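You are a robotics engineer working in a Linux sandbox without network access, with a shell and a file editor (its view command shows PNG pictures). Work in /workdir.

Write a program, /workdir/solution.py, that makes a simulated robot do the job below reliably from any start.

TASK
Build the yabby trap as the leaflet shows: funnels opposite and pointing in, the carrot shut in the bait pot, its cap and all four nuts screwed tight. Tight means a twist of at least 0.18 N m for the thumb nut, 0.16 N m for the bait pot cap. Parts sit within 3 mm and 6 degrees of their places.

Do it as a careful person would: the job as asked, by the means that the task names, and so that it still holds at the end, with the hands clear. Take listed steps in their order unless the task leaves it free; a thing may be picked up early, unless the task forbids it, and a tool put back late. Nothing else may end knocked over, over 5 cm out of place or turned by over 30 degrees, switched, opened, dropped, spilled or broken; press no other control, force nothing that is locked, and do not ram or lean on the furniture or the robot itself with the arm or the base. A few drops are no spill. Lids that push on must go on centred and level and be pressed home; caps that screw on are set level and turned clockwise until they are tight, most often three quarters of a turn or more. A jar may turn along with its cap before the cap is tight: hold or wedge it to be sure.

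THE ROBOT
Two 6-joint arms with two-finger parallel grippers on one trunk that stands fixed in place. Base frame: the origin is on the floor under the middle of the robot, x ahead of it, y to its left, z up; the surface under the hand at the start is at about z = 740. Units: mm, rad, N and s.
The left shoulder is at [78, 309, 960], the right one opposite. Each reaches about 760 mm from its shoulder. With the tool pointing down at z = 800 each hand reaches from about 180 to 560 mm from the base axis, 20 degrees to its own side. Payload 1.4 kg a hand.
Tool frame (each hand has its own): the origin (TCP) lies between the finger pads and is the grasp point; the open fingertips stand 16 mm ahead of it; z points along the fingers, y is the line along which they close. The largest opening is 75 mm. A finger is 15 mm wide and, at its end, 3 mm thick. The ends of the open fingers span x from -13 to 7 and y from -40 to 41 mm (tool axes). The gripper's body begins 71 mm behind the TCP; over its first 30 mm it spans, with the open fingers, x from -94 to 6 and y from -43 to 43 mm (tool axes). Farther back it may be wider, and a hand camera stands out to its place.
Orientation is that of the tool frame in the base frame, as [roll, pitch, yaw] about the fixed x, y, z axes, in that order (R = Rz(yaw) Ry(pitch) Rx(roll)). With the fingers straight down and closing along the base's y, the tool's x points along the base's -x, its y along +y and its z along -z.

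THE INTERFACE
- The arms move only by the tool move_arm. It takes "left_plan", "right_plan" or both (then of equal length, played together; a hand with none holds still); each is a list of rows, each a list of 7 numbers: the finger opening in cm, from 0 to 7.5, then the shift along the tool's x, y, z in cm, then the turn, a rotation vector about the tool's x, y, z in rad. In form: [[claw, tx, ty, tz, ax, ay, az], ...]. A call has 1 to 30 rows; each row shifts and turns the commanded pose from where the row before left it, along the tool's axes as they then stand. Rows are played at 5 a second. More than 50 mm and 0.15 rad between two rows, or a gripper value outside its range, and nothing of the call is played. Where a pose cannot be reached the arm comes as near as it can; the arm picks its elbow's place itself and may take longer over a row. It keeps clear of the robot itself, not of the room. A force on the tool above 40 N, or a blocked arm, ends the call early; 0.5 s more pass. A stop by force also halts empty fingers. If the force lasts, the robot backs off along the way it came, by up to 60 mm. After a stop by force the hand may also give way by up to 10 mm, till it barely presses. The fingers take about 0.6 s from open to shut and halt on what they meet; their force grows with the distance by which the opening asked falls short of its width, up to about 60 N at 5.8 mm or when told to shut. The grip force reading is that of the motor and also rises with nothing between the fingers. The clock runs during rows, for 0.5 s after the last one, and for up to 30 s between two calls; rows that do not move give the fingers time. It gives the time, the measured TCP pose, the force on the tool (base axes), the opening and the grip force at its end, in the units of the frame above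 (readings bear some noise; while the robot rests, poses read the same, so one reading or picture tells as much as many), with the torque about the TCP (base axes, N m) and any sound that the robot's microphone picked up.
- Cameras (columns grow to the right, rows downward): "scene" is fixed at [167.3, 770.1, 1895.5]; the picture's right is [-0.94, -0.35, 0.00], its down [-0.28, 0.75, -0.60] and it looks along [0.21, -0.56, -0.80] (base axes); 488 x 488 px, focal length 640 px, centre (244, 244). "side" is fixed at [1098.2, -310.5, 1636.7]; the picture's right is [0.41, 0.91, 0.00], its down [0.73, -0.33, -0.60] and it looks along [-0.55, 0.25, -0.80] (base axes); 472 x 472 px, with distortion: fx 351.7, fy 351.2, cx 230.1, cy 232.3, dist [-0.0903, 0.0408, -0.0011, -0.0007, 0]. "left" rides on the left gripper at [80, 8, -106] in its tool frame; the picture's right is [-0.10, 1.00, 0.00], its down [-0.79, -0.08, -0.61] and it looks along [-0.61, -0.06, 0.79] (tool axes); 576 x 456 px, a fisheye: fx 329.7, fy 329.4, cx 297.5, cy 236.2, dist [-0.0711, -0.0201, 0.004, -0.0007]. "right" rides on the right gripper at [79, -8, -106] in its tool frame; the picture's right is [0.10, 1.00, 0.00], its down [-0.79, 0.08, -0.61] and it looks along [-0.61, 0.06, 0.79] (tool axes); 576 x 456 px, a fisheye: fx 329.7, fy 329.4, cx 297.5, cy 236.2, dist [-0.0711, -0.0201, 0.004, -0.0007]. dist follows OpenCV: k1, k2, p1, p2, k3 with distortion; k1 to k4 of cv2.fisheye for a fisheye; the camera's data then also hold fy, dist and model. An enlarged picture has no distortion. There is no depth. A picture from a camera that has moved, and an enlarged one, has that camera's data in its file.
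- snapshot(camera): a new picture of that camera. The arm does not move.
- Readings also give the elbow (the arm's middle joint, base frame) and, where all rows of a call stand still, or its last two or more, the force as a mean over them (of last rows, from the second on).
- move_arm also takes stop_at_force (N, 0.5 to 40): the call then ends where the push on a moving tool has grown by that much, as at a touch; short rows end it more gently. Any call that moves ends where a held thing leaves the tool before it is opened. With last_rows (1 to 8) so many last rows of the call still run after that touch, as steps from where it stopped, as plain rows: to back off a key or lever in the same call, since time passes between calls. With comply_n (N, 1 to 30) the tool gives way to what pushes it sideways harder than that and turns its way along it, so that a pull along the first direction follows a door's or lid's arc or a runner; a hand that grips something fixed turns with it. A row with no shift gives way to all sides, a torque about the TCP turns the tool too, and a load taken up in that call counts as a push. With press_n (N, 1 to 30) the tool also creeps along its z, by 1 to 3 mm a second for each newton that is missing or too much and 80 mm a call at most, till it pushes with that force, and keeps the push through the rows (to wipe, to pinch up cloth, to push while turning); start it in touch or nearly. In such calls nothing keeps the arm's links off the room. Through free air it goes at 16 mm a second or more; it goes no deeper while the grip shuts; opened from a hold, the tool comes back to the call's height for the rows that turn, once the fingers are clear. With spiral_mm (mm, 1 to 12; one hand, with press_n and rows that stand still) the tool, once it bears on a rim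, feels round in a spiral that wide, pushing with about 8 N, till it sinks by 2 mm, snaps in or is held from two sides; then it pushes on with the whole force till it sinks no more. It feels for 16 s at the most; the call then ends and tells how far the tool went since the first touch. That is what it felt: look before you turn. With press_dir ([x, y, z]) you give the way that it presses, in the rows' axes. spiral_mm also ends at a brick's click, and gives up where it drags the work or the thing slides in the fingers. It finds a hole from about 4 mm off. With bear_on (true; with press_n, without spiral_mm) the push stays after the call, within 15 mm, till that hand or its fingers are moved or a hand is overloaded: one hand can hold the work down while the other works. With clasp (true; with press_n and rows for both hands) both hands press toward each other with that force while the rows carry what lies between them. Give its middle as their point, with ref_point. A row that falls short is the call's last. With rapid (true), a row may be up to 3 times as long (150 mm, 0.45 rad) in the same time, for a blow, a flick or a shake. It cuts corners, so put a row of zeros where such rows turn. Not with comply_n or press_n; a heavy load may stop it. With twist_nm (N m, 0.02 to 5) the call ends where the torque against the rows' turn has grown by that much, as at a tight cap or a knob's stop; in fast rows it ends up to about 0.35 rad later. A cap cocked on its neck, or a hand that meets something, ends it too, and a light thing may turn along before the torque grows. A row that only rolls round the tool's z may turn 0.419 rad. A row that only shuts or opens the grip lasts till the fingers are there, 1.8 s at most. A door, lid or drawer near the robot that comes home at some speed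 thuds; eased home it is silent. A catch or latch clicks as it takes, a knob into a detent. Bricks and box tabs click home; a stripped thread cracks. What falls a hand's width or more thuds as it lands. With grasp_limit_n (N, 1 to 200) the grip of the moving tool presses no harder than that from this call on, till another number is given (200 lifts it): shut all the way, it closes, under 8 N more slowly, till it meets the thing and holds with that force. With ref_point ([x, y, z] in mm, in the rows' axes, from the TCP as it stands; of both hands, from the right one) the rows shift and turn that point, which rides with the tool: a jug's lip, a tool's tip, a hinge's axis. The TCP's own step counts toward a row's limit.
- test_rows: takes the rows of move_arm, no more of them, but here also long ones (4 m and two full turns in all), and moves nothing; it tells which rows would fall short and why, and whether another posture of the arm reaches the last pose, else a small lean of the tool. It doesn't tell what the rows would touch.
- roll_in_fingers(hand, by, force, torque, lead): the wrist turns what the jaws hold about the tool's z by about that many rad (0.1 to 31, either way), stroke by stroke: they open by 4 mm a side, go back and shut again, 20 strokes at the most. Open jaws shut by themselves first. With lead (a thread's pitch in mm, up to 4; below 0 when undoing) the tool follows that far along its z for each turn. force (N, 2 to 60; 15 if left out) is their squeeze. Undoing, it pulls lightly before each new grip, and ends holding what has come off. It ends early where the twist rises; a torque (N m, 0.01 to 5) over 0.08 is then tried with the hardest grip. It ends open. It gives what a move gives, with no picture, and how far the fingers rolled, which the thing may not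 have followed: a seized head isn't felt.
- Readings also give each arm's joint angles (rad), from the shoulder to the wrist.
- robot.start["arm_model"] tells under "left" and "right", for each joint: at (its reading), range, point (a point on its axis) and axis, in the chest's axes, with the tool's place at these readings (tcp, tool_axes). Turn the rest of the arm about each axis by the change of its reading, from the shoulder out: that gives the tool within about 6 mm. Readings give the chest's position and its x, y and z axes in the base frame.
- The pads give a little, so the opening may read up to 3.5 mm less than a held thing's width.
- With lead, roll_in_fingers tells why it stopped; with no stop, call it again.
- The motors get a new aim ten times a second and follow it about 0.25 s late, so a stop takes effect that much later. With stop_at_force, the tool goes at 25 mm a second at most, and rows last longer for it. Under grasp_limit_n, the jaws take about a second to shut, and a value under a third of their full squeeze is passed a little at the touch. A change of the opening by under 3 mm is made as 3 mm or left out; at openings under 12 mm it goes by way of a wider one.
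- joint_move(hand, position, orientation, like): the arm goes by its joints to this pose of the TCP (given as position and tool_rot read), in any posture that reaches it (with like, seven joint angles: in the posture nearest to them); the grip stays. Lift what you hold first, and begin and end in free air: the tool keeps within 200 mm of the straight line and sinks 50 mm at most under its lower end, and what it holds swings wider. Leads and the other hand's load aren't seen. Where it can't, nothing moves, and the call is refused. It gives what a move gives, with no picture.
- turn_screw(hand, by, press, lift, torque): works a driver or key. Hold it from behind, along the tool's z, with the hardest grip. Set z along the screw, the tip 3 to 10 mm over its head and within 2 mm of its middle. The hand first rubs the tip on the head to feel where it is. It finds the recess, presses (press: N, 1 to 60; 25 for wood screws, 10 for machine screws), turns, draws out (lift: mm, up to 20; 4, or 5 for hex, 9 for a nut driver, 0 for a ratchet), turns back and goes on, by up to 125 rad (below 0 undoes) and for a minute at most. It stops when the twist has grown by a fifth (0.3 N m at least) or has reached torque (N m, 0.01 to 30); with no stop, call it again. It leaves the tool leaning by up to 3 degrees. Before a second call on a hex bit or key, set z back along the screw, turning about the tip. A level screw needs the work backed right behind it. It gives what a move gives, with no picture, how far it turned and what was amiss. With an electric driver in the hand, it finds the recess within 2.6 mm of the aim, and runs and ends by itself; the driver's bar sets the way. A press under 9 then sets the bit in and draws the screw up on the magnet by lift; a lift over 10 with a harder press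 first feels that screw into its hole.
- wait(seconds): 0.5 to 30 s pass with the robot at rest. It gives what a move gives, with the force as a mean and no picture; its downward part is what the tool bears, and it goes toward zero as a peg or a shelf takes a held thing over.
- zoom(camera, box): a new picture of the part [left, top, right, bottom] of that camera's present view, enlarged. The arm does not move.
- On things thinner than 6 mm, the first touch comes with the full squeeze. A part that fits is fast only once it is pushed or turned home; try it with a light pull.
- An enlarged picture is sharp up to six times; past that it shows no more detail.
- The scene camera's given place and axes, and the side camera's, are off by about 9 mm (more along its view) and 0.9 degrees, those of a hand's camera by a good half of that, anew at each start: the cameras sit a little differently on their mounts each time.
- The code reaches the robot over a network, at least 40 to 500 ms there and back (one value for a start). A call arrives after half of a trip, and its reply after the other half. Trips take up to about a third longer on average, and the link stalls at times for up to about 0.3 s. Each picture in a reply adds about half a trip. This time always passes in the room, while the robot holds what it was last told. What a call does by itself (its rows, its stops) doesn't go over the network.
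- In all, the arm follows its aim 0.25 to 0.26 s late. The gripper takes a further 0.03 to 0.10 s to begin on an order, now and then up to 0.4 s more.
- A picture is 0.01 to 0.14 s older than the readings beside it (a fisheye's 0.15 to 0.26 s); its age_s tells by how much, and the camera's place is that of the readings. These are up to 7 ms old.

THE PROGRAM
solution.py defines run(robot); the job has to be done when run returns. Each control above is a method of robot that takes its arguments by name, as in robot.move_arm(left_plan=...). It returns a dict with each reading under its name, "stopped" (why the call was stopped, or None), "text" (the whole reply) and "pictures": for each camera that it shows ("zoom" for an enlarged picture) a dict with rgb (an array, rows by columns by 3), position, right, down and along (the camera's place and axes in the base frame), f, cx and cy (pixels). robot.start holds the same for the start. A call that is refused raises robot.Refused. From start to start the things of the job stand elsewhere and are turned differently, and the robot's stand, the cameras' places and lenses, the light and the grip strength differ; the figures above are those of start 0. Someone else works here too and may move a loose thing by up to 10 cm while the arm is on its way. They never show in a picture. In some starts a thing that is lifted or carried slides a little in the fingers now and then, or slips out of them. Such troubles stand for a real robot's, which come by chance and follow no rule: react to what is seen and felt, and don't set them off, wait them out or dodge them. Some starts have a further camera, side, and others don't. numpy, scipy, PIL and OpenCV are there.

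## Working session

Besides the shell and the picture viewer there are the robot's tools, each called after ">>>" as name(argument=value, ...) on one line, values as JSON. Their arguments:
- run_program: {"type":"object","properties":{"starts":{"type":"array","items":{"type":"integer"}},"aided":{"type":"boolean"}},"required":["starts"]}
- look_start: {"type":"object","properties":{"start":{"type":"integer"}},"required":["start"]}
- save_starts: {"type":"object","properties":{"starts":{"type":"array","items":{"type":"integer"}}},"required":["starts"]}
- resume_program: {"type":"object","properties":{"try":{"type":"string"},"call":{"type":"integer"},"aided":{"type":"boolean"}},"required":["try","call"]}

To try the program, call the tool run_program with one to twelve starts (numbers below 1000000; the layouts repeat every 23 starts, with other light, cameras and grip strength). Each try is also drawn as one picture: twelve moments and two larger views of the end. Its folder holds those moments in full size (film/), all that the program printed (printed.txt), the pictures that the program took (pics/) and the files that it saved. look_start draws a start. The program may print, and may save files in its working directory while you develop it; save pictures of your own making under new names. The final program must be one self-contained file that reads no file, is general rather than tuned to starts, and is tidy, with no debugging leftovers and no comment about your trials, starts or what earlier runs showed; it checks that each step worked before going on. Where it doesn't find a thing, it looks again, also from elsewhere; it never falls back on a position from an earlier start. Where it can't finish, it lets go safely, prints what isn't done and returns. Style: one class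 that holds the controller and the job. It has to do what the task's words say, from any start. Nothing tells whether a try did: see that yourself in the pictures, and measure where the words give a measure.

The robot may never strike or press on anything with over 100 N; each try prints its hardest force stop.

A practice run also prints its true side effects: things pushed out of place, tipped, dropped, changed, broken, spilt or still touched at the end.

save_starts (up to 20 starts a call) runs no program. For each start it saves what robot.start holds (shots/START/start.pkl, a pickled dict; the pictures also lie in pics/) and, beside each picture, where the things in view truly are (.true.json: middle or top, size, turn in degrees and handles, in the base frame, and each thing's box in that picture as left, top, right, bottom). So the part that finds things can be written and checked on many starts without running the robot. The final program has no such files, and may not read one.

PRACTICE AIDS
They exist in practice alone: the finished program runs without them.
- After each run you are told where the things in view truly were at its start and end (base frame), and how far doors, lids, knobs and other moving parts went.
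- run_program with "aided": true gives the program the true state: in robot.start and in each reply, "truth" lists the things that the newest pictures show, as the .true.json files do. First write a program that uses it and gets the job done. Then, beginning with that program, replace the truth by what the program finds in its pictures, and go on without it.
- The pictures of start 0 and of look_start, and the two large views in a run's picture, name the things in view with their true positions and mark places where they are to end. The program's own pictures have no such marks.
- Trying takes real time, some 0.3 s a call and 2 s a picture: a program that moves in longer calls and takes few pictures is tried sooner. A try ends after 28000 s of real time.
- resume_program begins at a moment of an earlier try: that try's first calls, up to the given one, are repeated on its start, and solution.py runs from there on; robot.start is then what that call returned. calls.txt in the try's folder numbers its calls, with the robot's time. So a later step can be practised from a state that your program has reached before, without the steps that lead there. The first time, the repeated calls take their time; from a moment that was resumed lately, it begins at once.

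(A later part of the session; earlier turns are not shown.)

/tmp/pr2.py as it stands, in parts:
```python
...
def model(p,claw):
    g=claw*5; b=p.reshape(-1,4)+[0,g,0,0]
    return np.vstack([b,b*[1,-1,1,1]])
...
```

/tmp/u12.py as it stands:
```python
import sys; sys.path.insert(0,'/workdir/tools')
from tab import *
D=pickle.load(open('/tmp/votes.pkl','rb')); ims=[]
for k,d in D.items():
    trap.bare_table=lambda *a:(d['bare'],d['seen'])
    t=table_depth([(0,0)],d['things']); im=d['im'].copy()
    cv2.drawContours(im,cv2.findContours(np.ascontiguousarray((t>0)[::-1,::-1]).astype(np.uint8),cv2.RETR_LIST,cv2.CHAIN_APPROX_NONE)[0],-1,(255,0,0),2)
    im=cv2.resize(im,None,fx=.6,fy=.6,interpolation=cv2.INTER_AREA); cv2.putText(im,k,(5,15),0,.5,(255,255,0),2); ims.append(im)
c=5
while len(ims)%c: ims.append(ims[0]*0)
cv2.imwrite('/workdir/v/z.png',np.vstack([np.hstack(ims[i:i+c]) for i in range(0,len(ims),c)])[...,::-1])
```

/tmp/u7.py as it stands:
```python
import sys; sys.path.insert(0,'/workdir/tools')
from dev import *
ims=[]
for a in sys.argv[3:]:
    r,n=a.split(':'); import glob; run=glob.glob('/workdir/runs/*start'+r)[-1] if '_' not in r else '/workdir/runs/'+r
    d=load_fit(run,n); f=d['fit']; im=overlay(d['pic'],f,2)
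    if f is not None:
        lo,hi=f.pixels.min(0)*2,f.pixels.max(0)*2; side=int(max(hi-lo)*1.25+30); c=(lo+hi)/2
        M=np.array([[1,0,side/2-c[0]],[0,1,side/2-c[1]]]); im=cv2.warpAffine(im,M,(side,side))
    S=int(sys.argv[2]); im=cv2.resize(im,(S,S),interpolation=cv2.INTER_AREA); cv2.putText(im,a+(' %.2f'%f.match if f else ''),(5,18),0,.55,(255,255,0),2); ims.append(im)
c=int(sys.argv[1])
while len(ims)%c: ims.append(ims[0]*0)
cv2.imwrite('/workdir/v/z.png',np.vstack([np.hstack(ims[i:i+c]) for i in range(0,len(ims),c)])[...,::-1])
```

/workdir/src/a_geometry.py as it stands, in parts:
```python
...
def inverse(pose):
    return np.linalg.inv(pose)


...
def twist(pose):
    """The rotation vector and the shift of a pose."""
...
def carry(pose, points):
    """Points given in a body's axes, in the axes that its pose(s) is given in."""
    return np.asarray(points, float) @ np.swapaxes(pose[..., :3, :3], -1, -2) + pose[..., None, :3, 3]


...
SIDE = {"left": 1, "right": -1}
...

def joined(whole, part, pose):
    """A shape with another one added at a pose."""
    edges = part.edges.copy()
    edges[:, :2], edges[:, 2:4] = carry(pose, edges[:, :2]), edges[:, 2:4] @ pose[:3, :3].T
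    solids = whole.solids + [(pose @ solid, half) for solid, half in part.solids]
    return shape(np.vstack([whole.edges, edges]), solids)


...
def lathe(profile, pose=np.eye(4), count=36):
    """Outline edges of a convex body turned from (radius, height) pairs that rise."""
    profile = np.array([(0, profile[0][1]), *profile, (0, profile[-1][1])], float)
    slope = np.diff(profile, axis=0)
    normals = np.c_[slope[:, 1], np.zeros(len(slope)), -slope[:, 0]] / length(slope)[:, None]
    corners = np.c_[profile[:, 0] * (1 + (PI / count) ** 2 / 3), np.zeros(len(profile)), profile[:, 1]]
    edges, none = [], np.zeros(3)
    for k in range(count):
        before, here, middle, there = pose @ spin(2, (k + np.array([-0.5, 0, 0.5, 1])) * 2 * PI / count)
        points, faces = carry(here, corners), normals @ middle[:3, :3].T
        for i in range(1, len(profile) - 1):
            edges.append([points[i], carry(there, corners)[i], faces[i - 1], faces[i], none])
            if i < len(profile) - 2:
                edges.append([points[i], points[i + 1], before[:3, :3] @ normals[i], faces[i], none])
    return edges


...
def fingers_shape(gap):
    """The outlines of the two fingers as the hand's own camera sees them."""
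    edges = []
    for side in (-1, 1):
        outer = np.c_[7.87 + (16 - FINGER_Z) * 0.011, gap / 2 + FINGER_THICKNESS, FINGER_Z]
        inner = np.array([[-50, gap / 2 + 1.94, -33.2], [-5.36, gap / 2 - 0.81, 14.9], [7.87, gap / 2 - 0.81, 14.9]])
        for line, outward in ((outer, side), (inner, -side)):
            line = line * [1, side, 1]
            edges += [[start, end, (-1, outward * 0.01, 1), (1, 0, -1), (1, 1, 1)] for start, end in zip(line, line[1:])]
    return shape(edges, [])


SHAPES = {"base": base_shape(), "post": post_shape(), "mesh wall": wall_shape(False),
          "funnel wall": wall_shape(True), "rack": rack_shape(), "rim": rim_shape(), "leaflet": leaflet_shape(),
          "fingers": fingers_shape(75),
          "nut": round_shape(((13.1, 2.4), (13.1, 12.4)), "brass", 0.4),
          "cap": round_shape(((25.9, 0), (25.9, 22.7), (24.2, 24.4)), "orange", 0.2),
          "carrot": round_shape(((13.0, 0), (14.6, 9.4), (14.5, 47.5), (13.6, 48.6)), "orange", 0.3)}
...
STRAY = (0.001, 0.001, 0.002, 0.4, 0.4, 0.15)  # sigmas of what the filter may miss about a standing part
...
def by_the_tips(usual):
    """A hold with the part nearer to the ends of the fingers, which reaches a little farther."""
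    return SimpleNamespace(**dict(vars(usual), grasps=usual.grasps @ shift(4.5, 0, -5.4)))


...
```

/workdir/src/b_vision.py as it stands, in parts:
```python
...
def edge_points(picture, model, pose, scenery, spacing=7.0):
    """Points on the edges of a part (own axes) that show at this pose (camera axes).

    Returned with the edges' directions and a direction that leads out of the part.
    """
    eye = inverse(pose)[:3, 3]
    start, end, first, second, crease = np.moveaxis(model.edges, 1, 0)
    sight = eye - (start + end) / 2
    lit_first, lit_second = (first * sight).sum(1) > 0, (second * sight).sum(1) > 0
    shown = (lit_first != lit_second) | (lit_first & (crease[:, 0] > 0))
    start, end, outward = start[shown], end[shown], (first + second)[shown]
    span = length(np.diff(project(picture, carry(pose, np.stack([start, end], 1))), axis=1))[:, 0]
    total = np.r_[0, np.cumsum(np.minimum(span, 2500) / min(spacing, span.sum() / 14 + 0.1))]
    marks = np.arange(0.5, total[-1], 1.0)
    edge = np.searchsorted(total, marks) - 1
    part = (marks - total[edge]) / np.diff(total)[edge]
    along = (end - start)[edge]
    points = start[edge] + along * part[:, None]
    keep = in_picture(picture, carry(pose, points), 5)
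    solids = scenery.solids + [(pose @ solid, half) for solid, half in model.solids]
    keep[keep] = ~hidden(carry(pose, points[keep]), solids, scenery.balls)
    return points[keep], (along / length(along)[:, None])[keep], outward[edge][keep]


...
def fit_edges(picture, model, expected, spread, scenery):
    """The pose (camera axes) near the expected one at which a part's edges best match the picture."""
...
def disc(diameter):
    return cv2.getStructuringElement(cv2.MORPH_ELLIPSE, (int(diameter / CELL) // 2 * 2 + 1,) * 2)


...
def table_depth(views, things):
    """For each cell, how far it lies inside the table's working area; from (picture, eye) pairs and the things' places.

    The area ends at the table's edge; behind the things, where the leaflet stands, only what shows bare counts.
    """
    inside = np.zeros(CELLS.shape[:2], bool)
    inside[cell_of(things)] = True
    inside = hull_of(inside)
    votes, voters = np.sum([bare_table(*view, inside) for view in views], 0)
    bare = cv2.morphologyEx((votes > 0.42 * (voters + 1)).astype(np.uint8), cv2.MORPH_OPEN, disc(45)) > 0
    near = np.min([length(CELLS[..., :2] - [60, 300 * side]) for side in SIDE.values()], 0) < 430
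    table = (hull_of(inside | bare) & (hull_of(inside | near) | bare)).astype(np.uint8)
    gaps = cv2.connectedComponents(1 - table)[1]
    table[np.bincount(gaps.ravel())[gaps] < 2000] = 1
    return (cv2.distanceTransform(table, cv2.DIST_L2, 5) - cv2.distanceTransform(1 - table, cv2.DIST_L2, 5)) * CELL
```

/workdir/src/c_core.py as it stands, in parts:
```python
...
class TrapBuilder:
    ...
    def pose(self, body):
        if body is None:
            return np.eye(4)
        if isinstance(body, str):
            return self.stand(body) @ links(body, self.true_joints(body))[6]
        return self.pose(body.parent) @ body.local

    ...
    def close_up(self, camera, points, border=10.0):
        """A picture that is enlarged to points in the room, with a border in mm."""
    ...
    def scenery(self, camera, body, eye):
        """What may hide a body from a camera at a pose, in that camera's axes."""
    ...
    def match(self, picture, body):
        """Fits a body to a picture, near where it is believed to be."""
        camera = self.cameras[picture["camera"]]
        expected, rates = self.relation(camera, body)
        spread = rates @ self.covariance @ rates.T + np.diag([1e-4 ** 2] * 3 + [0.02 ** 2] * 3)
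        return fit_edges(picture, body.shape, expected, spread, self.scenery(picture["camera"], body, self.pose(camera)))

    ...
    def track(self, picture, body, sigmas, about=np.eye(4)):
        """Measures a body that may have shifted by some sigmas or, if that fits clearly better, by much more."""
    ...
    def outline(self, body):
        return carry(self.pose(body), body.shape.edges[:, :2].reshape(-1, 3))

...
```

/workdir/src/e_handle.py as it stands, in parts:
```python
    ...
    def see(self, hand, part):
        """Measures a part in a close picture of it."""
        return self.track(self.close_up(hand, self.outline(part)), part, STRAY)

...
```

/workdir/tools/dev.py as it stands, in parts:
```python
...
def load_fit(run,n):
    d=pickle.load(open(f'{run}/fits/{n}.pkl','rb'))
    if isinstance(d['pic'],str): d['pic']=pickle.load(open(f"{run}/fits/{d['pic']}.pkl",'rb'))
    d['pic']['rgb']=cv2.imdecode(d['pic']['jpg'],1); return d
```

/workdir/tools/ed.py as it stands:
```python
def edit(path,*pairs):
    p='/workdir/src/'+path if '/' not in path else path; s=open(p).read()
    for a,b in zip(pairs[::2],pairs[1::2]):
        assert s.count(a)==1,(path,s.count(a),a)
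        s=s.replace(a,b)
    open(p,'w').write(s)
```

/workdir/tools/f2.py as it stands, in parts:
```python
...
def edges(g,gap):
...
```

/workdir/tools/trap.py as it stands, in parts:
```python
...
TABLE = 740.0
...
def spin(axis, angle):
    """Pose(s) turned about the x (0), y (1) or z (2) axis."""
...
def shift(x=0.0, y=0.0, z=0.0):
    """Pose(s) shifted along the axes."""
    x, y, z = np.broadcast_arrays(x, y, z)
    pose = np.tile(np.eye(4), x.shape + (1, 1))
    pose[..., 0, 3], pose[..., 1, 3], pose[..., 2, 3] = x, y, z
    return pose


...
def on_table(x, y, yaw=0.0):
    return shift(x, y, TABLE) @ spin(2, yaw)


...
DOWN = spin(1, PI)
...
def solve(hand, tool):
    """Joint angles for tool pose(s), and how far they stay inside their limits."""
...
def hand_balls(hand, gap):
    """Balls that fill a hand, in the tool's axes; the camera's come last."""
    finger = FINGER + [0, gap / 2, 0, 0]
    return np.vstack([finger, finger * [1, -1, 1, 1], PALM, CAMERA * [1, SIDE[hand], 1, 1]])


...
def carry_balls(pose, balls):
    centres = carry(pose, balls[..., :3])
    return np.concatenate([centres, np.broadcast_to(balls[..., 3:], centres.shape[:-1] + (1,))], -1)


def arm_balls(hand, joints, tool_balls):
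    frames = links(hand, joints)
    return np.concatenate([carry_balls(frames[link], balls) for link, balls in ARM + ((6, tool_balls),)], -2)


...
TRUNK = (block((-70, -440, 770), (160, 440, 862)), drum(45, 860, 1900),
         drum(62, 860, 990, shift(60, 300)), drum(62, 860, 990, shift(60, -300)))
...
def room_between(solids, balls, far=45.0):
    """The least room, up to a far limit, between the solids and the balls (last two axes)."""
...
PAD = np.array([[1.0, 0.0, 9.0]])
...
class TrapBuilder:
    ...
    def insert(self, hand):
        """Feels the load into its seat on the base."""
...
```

View /workdir/v/z.png

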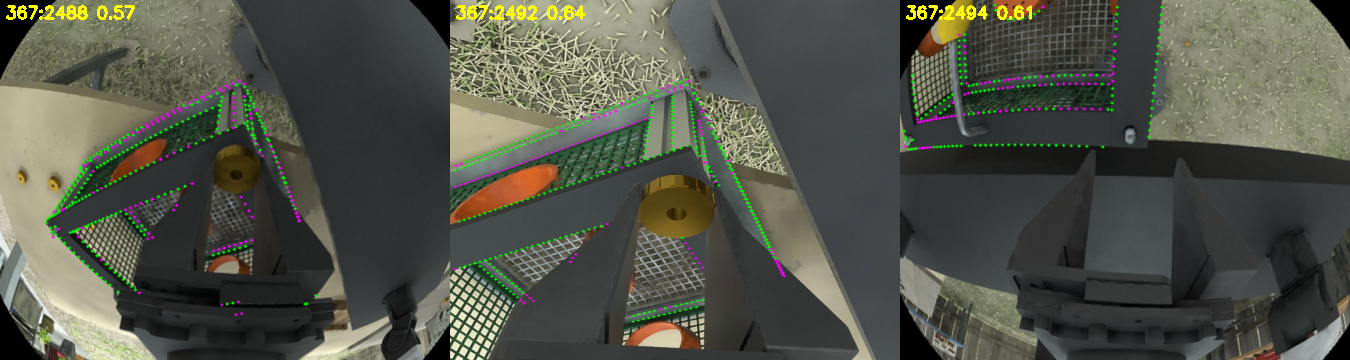

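```bash
cd /workdir; for r in 041_start367 041_start363; do echo $r; grep "right root" runs/$r/log.txt | sed 's/right root.*sag/ /; s/tool.*//' | cut -c1-70 | tr -s ' ' | paste - - ; done; grep -n "TEXT\|STOPPED" runs/041_start367/log.txt | awk -F: '$1<4108' | cut -c1-200 | tail -8
```

```text
041_start367
 46 92 [-2. -0. 1.1 -0.2 -3.4 -2.2] 	1295 1924 [ 8.1 -10.9 3.1 6.4 11.9 2.8] 
1318 1964 [ 8.9 -5. -8.3 11.2 12.6 6.1] 	1380 2108 [ 9.5 -4.1 -4.5 13.7 11.1 4.8] 
1412 2177 [ 9.5 -4.1 -4.5 13.7 11.1 4.8] 	1448 2257 [ 9.5 -4.1 -4.5 13.7 11.1 4.8] 
1479 2326 [ 9.5 -4.1 -4.5 13.7 11.1 4.8] 	1511 2402 [ 9.5 -4.1 -4.5 13.7 11.1 4.8] 
1549 2470 [12.9 -5.8 -4.7 13.6 14.2 6.3] 	1590 2549 [ 11.4 -12.5 -2.6 9. 11.2 9.8] 
1642 2632 [ 9.7 -21.7 -1.6 17.2 10.3 7.6] 	1701 2749 [ 18.4 12.4 -33.2 28.7 18.3 16.3] 
1743 2820 [ 14. -3.3 -16.7 18.8 13.3 14. ] 	
041_start363
 60 101 [ 1.6 3.5 -1.1 -3.4 1.7 1.2] 	 119 195 [ 2. -1.7 1.5 -0.7 2.2 1.4] 
 141 232 [ 0.7 -3.1 0.7 -2.4 1.2 2. ] 	 180 324 [ 1.9 -4.3 4. -4. 2.3 2.5] 
 212 384 [ 1.4 -3.1 4.1 -3.4 2.2 1.9] 	 241 433 [ 1.4 -3.1 4.1 -3.4 2.2 1.9] 
 273 493 [ 1.4 -3.1 4.1 -3.4 2.2 1.9] 	 305 553 [ 1.4 -3.1 4.1 -3.4 2.2 1.9] 
 342 610 [ 2.1 0.5 3.1 -4.1 4.3 0.3] 	 392 675 [ 1.3 -1.8 1. -3.7 -0.1 0.8] 
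 430 734 [ 0.6 -1.2 -0.7 -1. -1.1 -0.3] 	 480 814 [ 0.1 -0.2 -1.5 -1.3 1.9 0.8] 
 522 872 [ 1.2 -1.1 -2.3 0.5 1.4 2. ] 	 641 1166 [ 1.4 1.3 -4.8 4.1 2.7 1.4] 
 745 1422 [ 0.6 -2.8 0.3 -0.4 1.7 2.2] 	1092 2148 [-6.7 -1.6 7.7 -4. -1.7 -4.5] 
1222 2442 [-6.7 -1.6 7.7 -4. -1.7 -4.5] 	
3205:1374 2100    STOPPED move_arm stopped in row 12 (left hand): the torque grew by the amount asked; the commanded pose is now the measured one
```

```bash
cd /workdir; grep "> set_aside\|> put_down\|< set_aside\|> plan_haul\|< plan_haul" runs/041_start367/log.txt | head -24 | cut -c1-170;  grep "> set_aside\|> put_down\|< plan_haul\|> take base" runs/041_start367/log.txt | tail -14 | cut -c1-170; grep -B2 -A14 "> take nut@7" runs/041_start362/log.txt | head -50 | cut -c1-190
```

```text
  48   92    > plan_haul base@413,402 A(84, 4, 4) A(84,)
  48   92    < plan_haul [A(21, 4, 4) [rim@592,165 carrot@390,-81 nut@274,122 nut@476,43 nut@247,162 nut@280,214]] 
  48   92    > set_aside rim@592,165 A(21, 4, 4)
  57  114     > put_down left P(700 160 740 y155 t0)
  65  126    < set_aside True 
  67  126    > plan_haul base@411,401 A(84, 4, 4) A(84,)
  67  126    < plan_haul [A(21, 4, 4) [carrot@389,-82 nut@272,122 nut@474,43 nut@246,162 nut@278,213]] 
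  67  126    > set_aside carrot@389,-82 A(21, 4, 4)
  73  143     > put_down right P(460 -200 740 y-23 t0)
  81  155    < set_aside True 
  83  155    > plan_haul base@412,402 A(84, 4, 4) A(84,)
  83  155    < plan_haul [A(21, 4, 4) [nut@273,122 nut@475,43 nut@246,162 nut@279,214]] 
  83  155    > set_aside nut@273,122 A(21, 4, 4)
  93  175     > put_down right P(540 -260 740 y-23 t0)
 101  189    < set_aside True 
 103  189    > plan_haul base@412,401 A(84, 4, 4) A(84,)
 103  189    < plan_haul [A(21, 4, 4) [nut@476,43 nut@247,162 nut@280,213]] 
 103  189    > set_aside nut@476,43 A(21, 4, 4)
 113  214     > put_down right P(540 -120 740 y0 t0)
 121  226    < set_aside True 
 123  226    > plan_haul base@413,402 A(84, 4, 4) A(84,)
 123  226    < plan_haul [A(21, 4, 4) [nut@248,162 nut@280,214]] 
 123  226    > set_aside nut@248,162 A(21, 4, 4)
 132  245     > put_down right P(520 -40 740 y-23 t0)
1204 1785     > put_down right P(520 -40 740 y-25 t0)
1214 1796    < plan_haul [A(21, 4, 4) [nut@517,-41 nut@283,215]] 
1214 1796    > set_aside nut@517,-41 A(21, 4, 4)
1224 1813     > put_down right P(520 -40 740 y-25 t0)
1234 1824    < plan_haul [A(21, 4, 4) [nut@518,-40 nut@283,215]] 
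1234 1824    > set_aside nut@518,-40 A(21, 4, 4)
1241 1838     > put_down right P(540 -20 740 y-2 t0)
1251 1850    < plan_haul [A(21, 4, 4) [nut@283,215]] 
1251 1850    > set_aside nut@283,215 A(21, 4, 4)
1263 1872     > put_down right P(620 -180 740 y-46 t0)
1273 1887    < plan_haul [A(21, 4, 4) []] 
1273 1887    > take base@416,403 choice(left tilt 20 at [-2.1  0.6 44.8] goal P(330 18 740 y-2 t0) cost 0.85)
1320 1964    > set_aside cap@667,-52 A(1, 4, 4) shared=False
1329 1983     > put_down right P(400 260 740 y46 t0)
 868 2048     > search
 868 2048    > set_aside nut@725,-492 A(1, 4, 4) shared=False
 868 2048     > take nut@725,-492 choice(right tilt 50 at [-12.8   3.4  18.8] goal P(420 -400 740 y-0 t0) cost 4.60)
 868 2048      > go right P(668 -478 797 y165 t50) P(691 -484 778 y165 t50) P(713 -489 759 y165 t50) P(713 -489 794 y165 t50)
 871 2057      fit 865 right nut match 0.42 level 0.26 n 44 surprise 0.9 stout -0.7 move [-0.  -0.  -0.   0.1 -0.4 -0. ] LOW
 871 2057      fit 866 right nut match 0.37 level 0.23 n 44 surprise 0.7 stout -0.1 move [ 0.1  0.  -0.  -0.6 -0.5 -0.6] LOW
 871 2057      fit 867 right nut match 0.43 level 0.26 n 44 surprise 0.7 stout -0.2 move [-0.  -0.2  0.   2.  -0.9 -0.5] LOW
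 871 2057      > lose nut@725,-492 is not where it was
 871 2057      < lose the nut is not where it was 
 871 2057     < take SETBACK the nut is not where it was
 871 2057    < set_aside SETBACK the nut is not where it was
 871 2057   < fetch SETBACK the nut is not where it was
 871 2057  < mount SETBACK the nut is not where it was
 871 2057  > recover
 872 2061   > search
 872 2061    > look scene
 873 2061     fit 868 scene base match 0.76 level 0.74 n 251 surprise 2.0 stout 0.4 move [ 0.   0.   0.  -0.9  0.4  0.3]
--
 876 2061     fit 885 side nut match 0.98 level 0.90 n 13 surprise 1.1 stout -0.9 move [ 0.   0.   0.   0.9 -0.8 -1.4]
 876 2061     > search
 876 2061    > take nut@723,-492 choice(right tilt 50 at [-6.   1.6 18.8] goal P(437 111 876 y91 t0) cost 4.34)
 876 2061     > go right P(673 -479 797 y165 t50) P(695 -485 778 y165 t50) P(717 -491 759 y165 t50) P(717 -491 794 y165 t50)
 878 2067     fit 886 right nut match 0.40 level 0.25 n 42 surprise 1.1 stout -0.9 move [ 0.  -0.   0.   0.5  0.5  0.2] LOW
 878 2067     fit 887 right nut match 0.34 level 0.20 n 42 surprise 0.6 stout -0.1 move [-0.  -0.   0.   0.5  0.9  0.3] LOW
 878 2067     fit 888 right nut match 0.39 level 0.24 n 44 surprise 0.6 stout -0.0 move [ 0.1 -0.3 -0.1  1.2  0.2 -0.3] LOW
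 878 2067     > lose nut@723,-492 is not where it was
 878 2067     < lose the nut is not where it was 
 878 2067    < take SETBACK the nut is not where it was
 878 2067   < fetch SETBACK the nut is not where it was
 878 2067  < mount SETBACK the nut is not where it was
 878 2067  > recover
 879 2071   > search
 879 2071    > look scene
 880 2071     fit 889 scene base match 0.77 level 0.77 n 250 surprise 0.9 stout 0.4 move [ 0.   0.  -0.  -0.1  0.1  0.1]
 880 2071     > confirm scene nut@723,-492 720.00 -502.00 0.00
--
 883 2071     fit 906 side nut match 0.99 level 0.90 n 13 surprise 1.1 stout -1.0 move [ 0.   0.   0.   1.  -0.8 -1.5]
 883 2071     > search
 883 2071    > take nut@723,-492 choice(right tilt 50 at [-6.   1.6 18.8] goal P(437 111 876 y91 t0) cost 4.38)
 883 2071     > go right P(673 -479 797 y165 t50) P(695 -485 778 y165 t50) P(717 -491 759 y165 t50) P(717 -491 794 y165 t50)
 885 2076     fit 907 right nut match 0.39 level 0.23 n 43 surprise 1.3 stout -0.9 move [-0.  -0.1  0.   0.7  0.6  0.6] LOW
 885 2076     fit 908 right nut match 0.39 level 0.24 n 43 surprise 1.2 stout -0.8 move [ 0.  -0.1  0.   1.4  0.5  0.4] LOW
 885 2076     fit 909 right nut match 0.41 level 0.25 n 42 surprise 0.8 stout -0.3 move [ 0.1 -0.3  0.1  3.3  0.   0. ] LOW
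 885 2076     > lose nut@723,-492 is not where it was
 885 2076     < lose the nut is not where it was 
 885 2076    < take SETBACK the nut is not where it was
 885 2076   < fetch SETBACK the nut is not where it was
 885 2076  < mount SETBACK the nut is not where it was
 885 2076  > recover
 886 2080   > search
```

```bash
cd /workdir; python3 /tmp/u7.py 4 300 041_start362:865 041_start362:886 041_start362:907 041_start362:885
```

```text
(no output)
```

View /workdir/v/z.png

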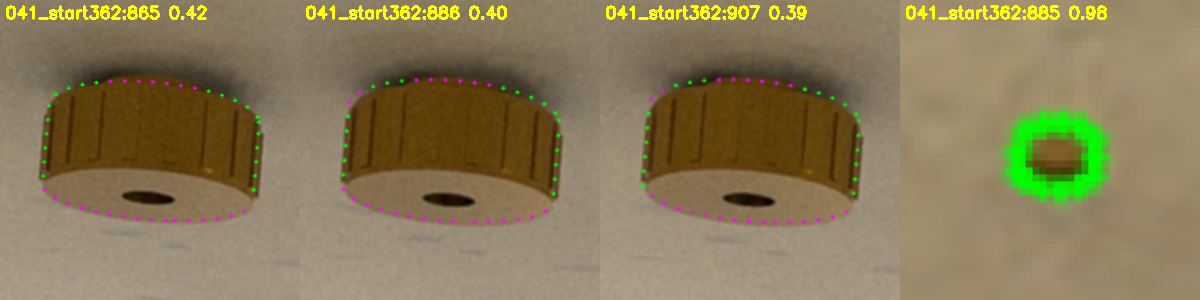

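```bash
cd /workdir; n=$(grep -n "left the tool" runs/041_start328/log.txt | head -1 | cut -d: -f1); sed -n $((n-12)),$((n+22))p runs/041_start328/log.txt | grep -v "fit .* \(scene\|side\)" | cut -c1-190; ls runs/041_start328/ runs/041_start328/pics | head -30; grep -l "left the tool" runs/*/log.txt
```

```text
 433  800     > search
 433  800    > take funnel wall@563,368 choice(left tilt 37 at [-74.6   0.  103.8] goal P(333 112 756 y-179 t0) cost -0.42)
 433  800     > go left P(453 361 900 y179 t37) P(471 362 876 y179 t37) P(489 364 852 y179 t37) P(489 364 897 y179 t37)
 435  808     fit 572 left funnel wall match 0.74 level 0.73 n 100 surprise 2.9 stout -1.2 move [-4.1  0.1 -0.7 -1.8 -0.2 -0.8]
 437  812     fit 573 left funnel wall match 0.78 level 0.76 n 58 surprise 1.8 stout -1.3 move [-0.1 -0.  -0.2 -0.1 -0.7  0. ]
 438  814     grip 0 l tcp [489.4 371.8 852.4] lag [  0   6   1 -12  -6   5] F [-3.5, -0.7, 0.5] T [0.09, -0.04, 0.0] gap 2.4 52.6
 439  816    STOPPED move_arm stopped in row 6 (left hand): the held thing left the tool; the commanded pose is now the measured one
 439  816    > lose funnel wall@566,370 slipped out of the fingers
 439  816    < lose the funnel wall slipped out of the fingers 
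 439  816   < fetch SETBACK the funnel wall slipped out of the fingers
 439  816  < mount SETBACK the funnel wall slipped out of the fingers
 439  816  > recover
 440  818   grip 26 l tcp [492.5 372.4 900. ] lag [-1  0  0  0  0  0] F [-0.3, 1.1, 0.0] T [-0.02, 0.02, 0.03] gap 25.9 0.0
 441  820   > search
 441  820    > look scene
 442  820    > look side
 443  820    > look left
 444  820     fit 576 left base match 0.86 level 0.38 n 31 surprise 1.7 stout 0.9 move [ 0.1 -0.1  0.   1.4  0.5 -0.1]
 444  820    > look right
 445  820     fit 577 right base match 0.70 level 0.68 n 328 surprise 1.7 stout -0.2 move [-0.  -0.  -0.   0.2 -0.4  0. ]
 447  826    > look left
 448  826     fit 578 left base none
 449  831    > look left
 450  831     fit 579 left base match 0.73 level 0.66 n 171 surprise 2.1 stout -0.8 move [ 0.1  0.   0.   0.3  1.  -0.9]
 450  831    > look_out left -0.14 0.36
 451  834     > look left
 452  834      fit 580 left base match 0.63 level 0.61 n 389 surprise 0.6 stout -0.2 move [-0.  -0.  -0.   0.2  0.  -0.1]
runs/041_start328/:
calls.txt
film
film.png
fits
log.txt
pics
printed.txt
s105.pkl
s140.pkl
s179.pkl
s217.pkl
s245.pkl
s277.pkl
s308.pkl
s356.pkl
s394.pkl
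s42.pkl
s431.pkl
solution.py

runs/041_start328/pics:
000_left.json
000_left.png
000_right.json
000_right.png
000_scene.json
000_scene.png
000_side.json
000_side.png
runs/034_start304/log.txt
runs/035_start309/log.txt
runs/035_start313/log.txt
runs/041_start328/log.txt
runs/041_start345/log.txt
```

```bash
cd /workdir; for r in 034_start304 035_start309 035_start313 041_start345; do echo $r; grep -B4 -A1 "left the tool" runs/$r/log.txt | grep -v " fit " | cut -c1-150; done; ls runs/041_start328/pics | sed -n '/^44[1-9]\|^45/p' | grep png | head; ls runs/041_start328/pics | wc -l; ls runs/041_start328/film; python3 - <<'E'
import cv2,glob,numpy as np
fs=sorted(glob.glob('/workdir/runs/041_start328/pics/*left.png'))
print([f.split('/')[-1] for f in fs[-60:]][:5],len(fs))
E
grep -n "^44[0-9]\|^45[0-3]" runs/041_start328/calls.txt | cut -c1-100
```

```text
034_start304
  73  111      grip 0 r tcp [354.7 -51.7 759. ] lag [ 5 16  1 -5  0  7] F [1.0, -0.4, 1.6] T [0.02, 0.01, 0.01] gap 23.0 50.9
  74  112     > put_down right P(340 -180 740 y-23 t0)
  74  112      > go right P(341 -180 794 y-158 t0) P(341 -180 759 y-158 t0)
  75  114       STOPPED move_arm stopped in row 7 (right hand): the held thing left the tool; the commanded pose is now the measured one
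  75  114       TEXT heard: thud stopped in row 7 (right hand): the held thing left the tool; the commanded pose is now the measured one
  75  114       > lose nut@316,-109 slipped out of the fingers
035_start309
  54   98      grip 0 l tcp [362.7   3.6 759.2] lag [ 1 14 -7  0 -2  0] F [1.2, -1.0, 1.4] T [0.02, 0.02, -0.01] gap 24.8 56.4
  55  100     > put_down left P(340 220 740 y46 t0)
  55  100      > go left P(342 220 795 y-179 t0) P(342 220 760 y-179 t0)
  56  102       STOPPED move_arm stopped in row 6 (left hand): the held thing left the tool; the commanded pose is now the measured one
  56  102       > lose nut@377,65 slipped out of the fingers
035_start313
 492  850     grip 0 r tcp [ 727.3 -274.2  782.3] lag [  2  11 -20  11   4  -1] F [1.7, -0.1, -0.1] T [0.0, -0.12, 0.01] gap 25.3 50.0
 493  852   < fetch rim@731,-275 
 493  852   > insert right
 493  852    > go right P(312 18 950 y173 t41) P(312 18 925 y173 t41) P(312 18 905 y173 t41)
 494  854     STOPPED move_arm stopped in row 5 (right hand): the held thing left the tool; the commanded pose is now the measured one
 494  854     > lose rim@709,-187 slipped out of the fingers
--
 880 1774     grip 0 r tcp [ 310.8 -346.2  759.5] lag [  4  11   1 -31  -1   8] F [-2.1, -0.4, 5.6] T [0.03, 0.03, -0.03] gap 23.4 50.2
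 881 1776    STOPPED move_arm stopped in row 5 (right hand): the held thing left the tool; the commanded pose is now the measured one
 881 1776    > lose nut@318,-348 slipped out of the fingers
041_start345
  48   78      > go left P(359 8 819 y135 t0) P(359 8 789 y135 t0) P(359 8 759 y135 t0) P(359 8 794 y135 t0)
  53   92      grip 0 l tcp [358.3   8.  759.3] lag [  3  10  10 -10   2   0] F [-3.7, 3.5, 2.6] T [-0.06, 0.03, 0.01] gap 23.1 60.4
  54   94     STOPPED move_arm stopped in row 6 (left hand): the held thing left the tool; the commanded pose is now the measured one
  54   94     > lose nut@355,10 slipped out of the fingers
442_left.png
444_left.png
450_right.png
451_zoom.png
452_zoom.png
454_right.png
455_zoom.png
456_zoom.png
457_left.png
458_zoom.png
706
00_0s.png
01_95s.png
02_323s.png
03_543s.png
04_777s.png
05_899s.png
06_983s.png
07_1027s.png
08_1077s.png
09_1109s.png
10_1178s.png
11_1205s.png
['497_left.png', '503_left.png', '505_left.png', '507_left.png', '513_left.png'] 98
440:440 817.5 s move_arm
441:441 820.2 s move_arm
442:442 820.5 s snapshot
443:443 821.0 s snapshot
444:444 821.5 s snapshot
445:445 822.1 s snapshot
446:446 823.4 s joint_move
447:447 826.3 s move_arm
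448:448 826.6 s snapshot
449:449 831.1 s move_arm
450:450 831.4 s snapshot
451:451 834.3 s move_arm
452:452 834.6 s snapshot
453:453 840.0 s move_arm
```

```bash
cd /workdir; python3 - <<'E'
import cv2,glob,numpy as np
fs=[f for f in sorted(glob.glob('/workdir/runs/041_start328/pics/*.png')) if int(f.split('/')[-1][:3])>=495 and 'zoom' not in f][:16]
print([f.split('/')[-1] for f in fs])
fs=[f for f in fs if 'left' in f][:6]
ims=[cv2.resize(cv2.imread(f),(450,356),interpolation=cv2.INTER_AREA) for f in fs]
cv2.imwrite('v/z.png',np.vstack([np.hstack(ims[:3]),np.hstack(ims[3:])]))
E
```

```text
['495_left.png', '497_left.png', '499_right.png', '500_scene.png', '501_side.png', '503_left.png', '505_left.png', '507_left.png', '509_right.png', '510_scene.png', '511_side.png', '513_left.png', '515_right.png', '516_scene.png', '517_side.png', '519_left.png']
```

View /workdir/v/z.png

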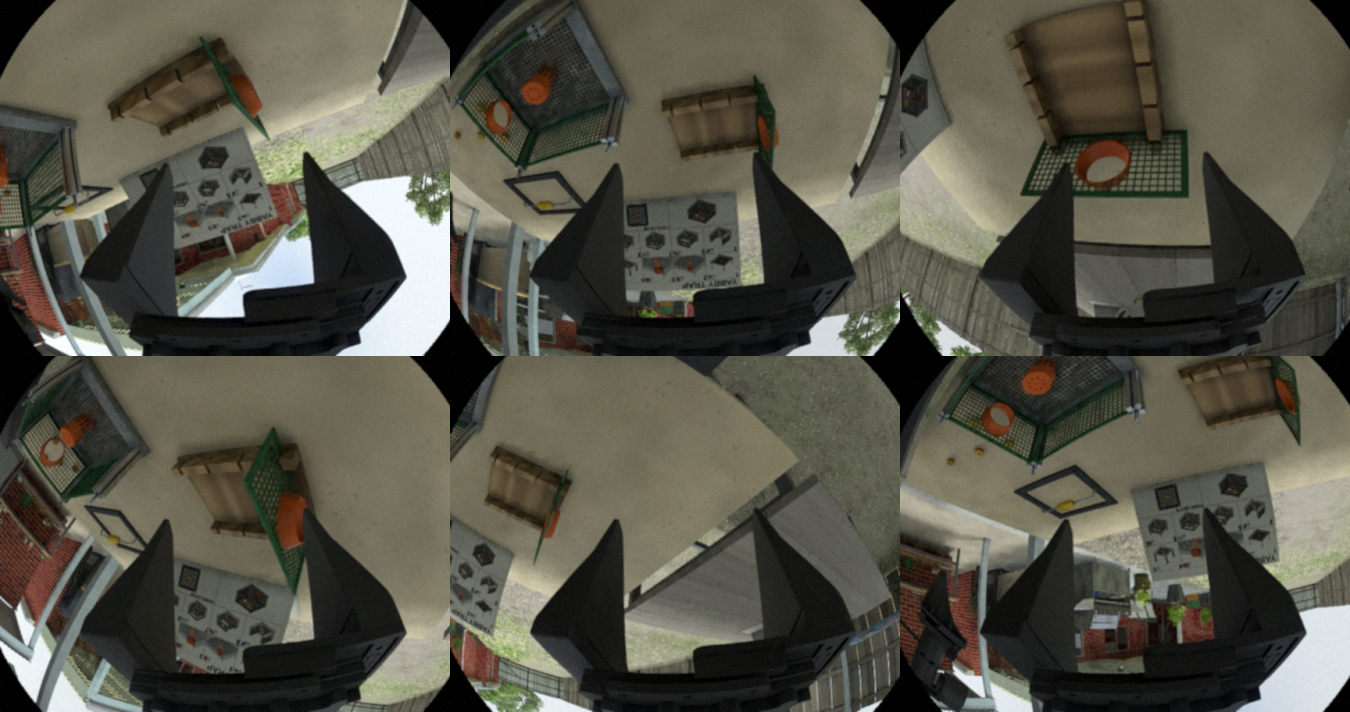

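```bash
cd /workdir; cat tools/ed.py; cat tools/mock0.py; cat /tmp/t9.py
```

```text
def edit(path,*pairs):
    p='/workdir/src/'+path if '/' not in path else path; s=open(p).read()
    for a,b in zip(pairs[::2],pairs[1::2]):
        assert s.count(a)==1,(path,s.count(a),a)
        s=s.replace(a,b)
    open(p,'w').write(s)
"""kinematic stand-in: runs the job's planning on the layouts"""
import sys,pickle,json; sys.path.insert(0,'/workdir/tools')
from dev import *
def truth_of(n):
    T=[]
    for c in ('scene','side','left','right'):
        try:
            for t in json.load(open(f'/workdir/shots/{n}/pics/000_{c}.true.json'))['things']:
                if not any(u['name']==t['name'] and u['centre']==t['centre'] for u in T): T.append(t)
        except FileNotFoundError: pass
    return T
class Mock:
    class Refused(Exception): pass
    def __init__(s,n):
        s.n=n; s.start=pickle.load(open(f'/workdir/shots/{n}/start.pkl','rb'))
        s.start['truth']=truth_of(n); s.r=dict(s.start); s.P={}; s.strokes=0
        for h in SIDE:
            r,p,y=s.r[h+'_tool_rot']; s.P[h]=shift(*s.r[h+'_position'])@spin(2,y)@spin(1,p)@spin(0,r)
        s.mount={h:inverse(s.P[h])@camera_pose(s.start['pictures'][h]) for h in SIDE}; s.r['text']=''
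    def rep(s):
        for h in SIDE:
            a=s.P[h]; s.r[h+'_position']=a[:3,3].tolist(); s.r[h+'_tool_rot']=[math.atan2(a[2,1],a[2,2]),-math.asin(a[2,0]),heading(a)]
        s.r['stopped']=None; return dict(s.r)
    def move_arm(s,left_plan=None,right_plan=None,**k):
        for h,pl in (('left',left_plan),('right',right_plan)):
            for r in pl or []:
                m=3 if k.get('rapid') else 1
                assert length(r[1:4])<5*m and length(r[4:])<.15*m and 0<=r[0]<=7.5,r
                s.P[h]=s.P[h]@motion(np.r_[r[4:],np.array(r[1:4])*10]); s.r[h+'_finger_gap']=r[0]*10 or ME[0].arms[h].hold.width; s.r['time']+=.2
        s.r['time']+=.5; r=s.rep()
        if 'twist_nm' in k:
            s.strokes+=1
            if s.strokes%3==0: r['stopped']='twist'
        return r
    def joint_move(s,hand,position,orientation,**k):
        s.P[hand]=shift(*position)@spin(2,orientation[2])@spin(1,orientation[1])@spin(0,orientation[0]); return s.rep()
    def wait(s,**k): return s.rep()
    def snapshot(s,camera):
        p=dict(s.start['pictures'].get(camera,s.start['pictures']['scene']))
        if camera in SIDE:
            C=s.P[camera]@s.mount[camera]; p.update(position=C[:3,3],right=C[:3,0],down=C[:3,1],along=C[:3,2])
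        return dict(pictures={camera:p})
    def zoom(s,camera,box): return dict(pictures=dict(zoom=s.snapshot(camera)['pictures'][camera]))
trap.FRICTION_LAG[:]=0
class M(Dev):
    dump=False; saving=False; jitter=0
    def measure(s,picture,body,least=.45): return True
    def recheck(s): pass
    def track(s,*a): return True
    def stands_twist(s,hand,t): return True
    def height_over_seat(s,part): return 0
    def lower(s,hand,goal): s.slide(hand,s.holding_at(hand,goal))
    def wiggle(s,hand,goal,radius,swing=0,harder=0):
        s.slide(hand,s.holding_at(hand,shift(z=0 if harder or s.arms[hand].load.kind=='cap' else -8)@goal)); return s.misses(s.arms[hand].load,goal)
    def holding(s,hand,joints): return np.zeros(6)
    def follow(s,hand,path,*a,**k):
        if not k.get('free',True) and (s.arms[hand].load is None or s.arms[hand].load.seat is None or s.arms[hand].load.kind=='cap'): k['push']=0
        m=np.minimum(np.array(path)-LOWEST,HIGHEST-np.array(path)).min()
        if m<-.02: s.log('LIMIT %.2f'%m); print('  limit %.2f'%m,[f.name for f in traceback.extract_stack()[-7:-1] if f.name!='method'])
        return super().follow(hand,path,*a,**k)
    def survey(s):
        T=s.robot.start['truth']; w=[t for t in T if t['name']=='mesh wall']; f=[t for t in T if t['name']=='funnel wall']
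        yaw=np.radians(w[0]['yaw']); w.sort(key=lambda t:-length(np.subtract(t['centre'],f[0]['centre'])))
        s.rebase(s.rack,None,on_table(*w[0]['centre'][:2],yaw)@shift(0,81),np.ones(6)*1e-3); s.rack.known=True; s.fill_rack()
        p=dict(s.robot.start['pictures']['scene']); s.views=[(p,camera_pose(p))]; s.find_leaflet()
        for t in T:
            k=KIND.get(t['name'])
            if k is None or 'wall' in k: continue
            p=s.missing(k)[0]; yaw=np.radians(t['yaw']); yaw=wrap(yaw,PI/2) if k=='base' else yaw
            s.rebase(p,None,on_table(*t['centre'][:2],yaw),np.ones(6)*1e-3); p.known=True
        x,y=CELLS[...,0],CELLS[...,1]
        trap.bare_table=lambda *a:((np.minimum(np.minimum(x-185,np.minimum(y+(490 if s.robot.n%23 in(3,9) else 590),700-y)),700-x) if s.robot.n%23!=22 else np.minimum(np.minimum((x+y-183)/1.414,(1150-x-y)),970-x+y))>0,x>-999)
        s.table_depth=table_depth([(0,0)]*2,np.vstack([s.outline(p) for p in s.parts if p is not s.leaflet]))
for name in ('set_aside','draw_rim_nearer','haul'):
    def f(s,*a,name=name,**k):
        b=brief(a[0]); r=getattr(Dev,name)(s,*a,**k); print('  ',name,b,'->',brief(s.pose(a[0])),r if r is False else ''); return r
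    f.__name__=name; setattr(M,name,f)
if __name__=='__main__':
    for n in sys.argv[1:]:
        os.makedirs('/tmp/mock'+n,exist_ok=True); os.chdir('/tmp/mock'+n); LOG[0]=None
        print('LAYOUT',n); t=time.time(); s=M(Mock(int(n)))
        try: s.build()
        except Exception: traceback.print_exc(file=sys.stdout)
        print('  calls',s.ncall,'sim %.0f cpu %.0f'%(s.reply['time'],time.time()-t),flush=True)
import sys; sys.path.insert(0,'/workdir/tools')
from mock0 import *
os.chdir('/tmp')
for n in (0,5):
  for kind,tilt in (('nut',PI/2),('nut',PI),('cap',PI/2),('cap',PI),('carrot',PI/2),('post',PI/2)):
    out=[]
    for (x,y) in ((330,-250),(450,-130),(560,-560)):
      for yaw in ((0,1.2,2.4,3.6,4.8) if tilt<2 else (0,)):
        s=M(Mock(n)); s.survey(); p=[q for q in s.parts if q.kind==kind][0]
        for q in s.parts:
            if q is not p and q.parent is None and q.kind in ROUND and length(q.local[:2,3]-[x,y])<90: q.local=shift(1000)@q.local
        p.local=on_table(x,y,yaw)@tilted(kind,tilt); t=time.time()
        try: s.turn_over(p); out.append('%.0f'%np.degrees(np.arccos(np.clip(s.pose(p)[2,2],-1,1))))
        except Setback as e: out.append('X' if 'toppled' in str(e) else str(e))
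      out.append('|')
    print(n,kind,round(tilt,1),*out,'%.1f s'%(time.time()-t),flush=True)
```

```bash
cd /workdir; cat > /tmp/w3.py <<'E'
import sys; sys.path.insert(0,'/workdir/tools')
from dev import *
h='right'
# pad at height z; tilt t about the closing axis; bearing b of the tool yaw relative to radial
for z,gap in ((12,48),(20,48),(25,75),(80,48)):
  print('pad height',z)
  for out in (200,300,400,500):
    row=[]
    for yaw in np.radians([0,30,60,90,115]):
        ok=[]
        for t in np.arange(-90,91,2.5):
            tool=on_table(60+out,-300,yaw)@shift(z=z)@spin(1,-np.radians(t))@DOWN@shift(*-PAD[0])
            tools=np.array([tool@shift(z=-60),tool,shift(z=35)@tool])
            q,m=solve(h,tools); own=carry_balls(tool,hand_balls(h,gap)); height=(own[:,2]-own[:,3]).min()-TABLE
            ab=arm_balls(h,q,hand_balls(h,gap))
            if m.min()>.04 and height>1.7 and (ab[...,2]-ab[...,3]).min()>TABLE+1.7 and room_between(TRUNK,ab).min()>5: ok.append(t)
        row.append('%4.0f..%3.0f'%(min(ok),max(ok)) if ok else '    -    ')
    print('  out',out,*row)
E
python3 /tmp/w3.py
```

```text
pad height 12
  out 200  -32..  0  -32..  2  -32.. 42  -32.. 30  -10.. 10
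  out 300  -28.. 35  -32.. 52  -32.. 52  -32.. 38  -32.. 10
  out 400  -12.. 52  -15.. 52  -25.. 52  -32.. 45  -32.. 10
  out 500    5.. 52    5.. 52    2.. 52  -25.. 38  -32.. 10
pad height 20
  out 200  -35..  2  -35..  5  -35.. 45  -35.. 30  -10.. 10
  out 300  -28.. 35  -30.. 55  -35.. 55  -35.. 38  -35.. 10
  out 400  -12.. 55  -15.. 55  -25.. 55  -35.. 45  -35.. 10
  out 500    5.. 55    5.. 55    2.. 55  -25.. 35  -35.. 10
pad height 25
  out 200  -38..  2  -38..  8  -38.. 40  -38.. 30    5.. 10
  out 300  -28.. 35  -30.. 58  -38.. 58  -38.. 38  -38.. 10
  out 400  -12.. 58  -15.. 58  -25.. 58  -38.. 45  -38.. 10
  out 500    5.. 58    5.. 58    2.. 58  -22.. 35  -38.. 10
pad height 80
  out 200  -35.. 10  -40.. 30  -50.. 50  -70.. 30  -22.. 10
  out 300  -20.. 48  -22.. 65  -35.. 65  -62.. 38  -70.. 10
  out 400   -8.. 72   -8.. 78  -18.. 78  -50.. 45  -70.. 10
  out 500   10.. 78    8.. 78    8.. 78     -      -70..  5
```

```bash
cd /workdir; cat > /tmp/e1.py <<'E'
import sys; sys.path.insert(0,'/workdir/tools')
from ed import edit
edit('b_vision.py',
'''    bare = cv2.morphologyEx((votes > 0.42 * (voters + 1)).astype(np.uint8), cv2.MORPH_OPEN, disc(45)) > 0''',
'''    bare = cv2.morphologyEx((votes > np.maximum(0.42 * (voters + 1), 2)).astype(np.uint8), cv2.MORPH_OPEN, disc(45)) > 0''',
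'''    shown = (lit_first != lit_second) | (lit_first & (crease[:, 0] > 0))''',
'''    shown = (lit_first != lit_second) | (lit_first & (crease[:, 0] > 0) & (model.colour is None))''')
edit('a_geometry.py',
'''    """Outline edges of a convex body turned from (radius, height) pairs that rise."""''',
'''    """Edges of a convex body turned from (radius, height) pairs that rise."""''',
'''    edges, none = [], np.zeros(3)
''','''    edges = []
''',
'''            edges.append([points[i], carry(there, corners)[i], faces[i - 1], faces[i], none])
            if i < len(profile) - 2:
                edges.append([points[i], points[i + 1], before[:3, :3] @ normals[i], faces[i], none])''',
'''            sharp = faces[i - 1] @ faces[i] < 0.5
            edges.append([points[i], carry(there, corners)[i], faces[i - 1], faces[i], [sharp] * 3])
            if i < len(profile) - 2:
                edges.append([points[i], points[i + 1], before[:3, :3] @ normals[i], faces[i], [False] * 3])''',
'''def joined(whole, part, pose):''',
'''def altered(usual, **changes):
    return SimpleNamespace(**dict(vars(usual), **changes))


def joined(whole, part, pose):''',
'''    return SimpleNamespace(**dict(vars(usual), grasps=usual.grasps @ shift(4.5, 0, -5.4)))''',
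'''    return altered(usual, grasps=usual.grasps @ shift(4.5, 0, -5.4))''')
edit('c_core.py',
'''        return fit_edges(picture, body.shape, expected, spread, self.scenery(picture["camera"], body, self.pose(camera)))''',
'''        model = altered(body.shape, colour=None) if picture.get("glare") else body.shape
        return fit_edges(picture, model, expected, spread, self.scenery(picture["camera"], body, self.pose(camera)))''')
edit('e_handle.py',
'''        """Measures a part in a close picture of it."""
        return self.track(self.close_up(hand, self.outline(part)), part, STRAY)''',
'''        """Measures a part in a close picture of it; where glare takes its colour, any edges count."""
        picture = self.close_up(hand, self.outline(part))
        glare = part.kind == "nut" and hand in SIDE
        return self.track(picture, part, STRAY) or glare and self.track(dict(picture, glare=True), part, STRAY)''')
E
python3 /tmp/e1.py; tools/build.sh; python3 /tmp/u12.py; cat > /tmp/w4.py <<'E'
import sys; sys.path.insert(0,'/workdir/tools')
from dev import *
for n in (865,886,907):
    d=load_fit('/workdir/runs/041_start362',n)
    for m in (SHAPES['nut'],altered(SHAPES['nut'],colour=None)):
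        f=fit_edges(d['pic'],m,d['expected'],d['spread'],d['scenery']); print(n,m.colour,'%.2f %.1f'%(f.match,f.surprise),twist(inverse(d['expected'])@f.pose)[3:])
    for off in ((60,0),(0,50),(-50,-30)):
        f=fit_edges(d['pic'],m,d['expected']@shift(*off),d['spread']*100,d['scenery']); print('   off',f and '%.2f'%f.match)
E
python3 /tmp/w4.py
```

```text
865 brass 0.42 0.8 [ 0.1 -0.4  0. ]
865 None 0.82 0.5 [ 0.3 -0.4  0.2]
   off 0.74
   off 0.62
   off 0.56
886 brass 0.42 1.3 [0.5 0.5 0.3]
886 None 0.79 0.9 [0.7 0.3 0.6]
   off 0.80
   off 0.58
   off 0.34
907 brass 0.40 1.4 [0.8 0.6 0.6]
907 None 0.79 1.5 [1.  0.9 1. ]
   off 0.48
   off 0.45
   off 0.42
```

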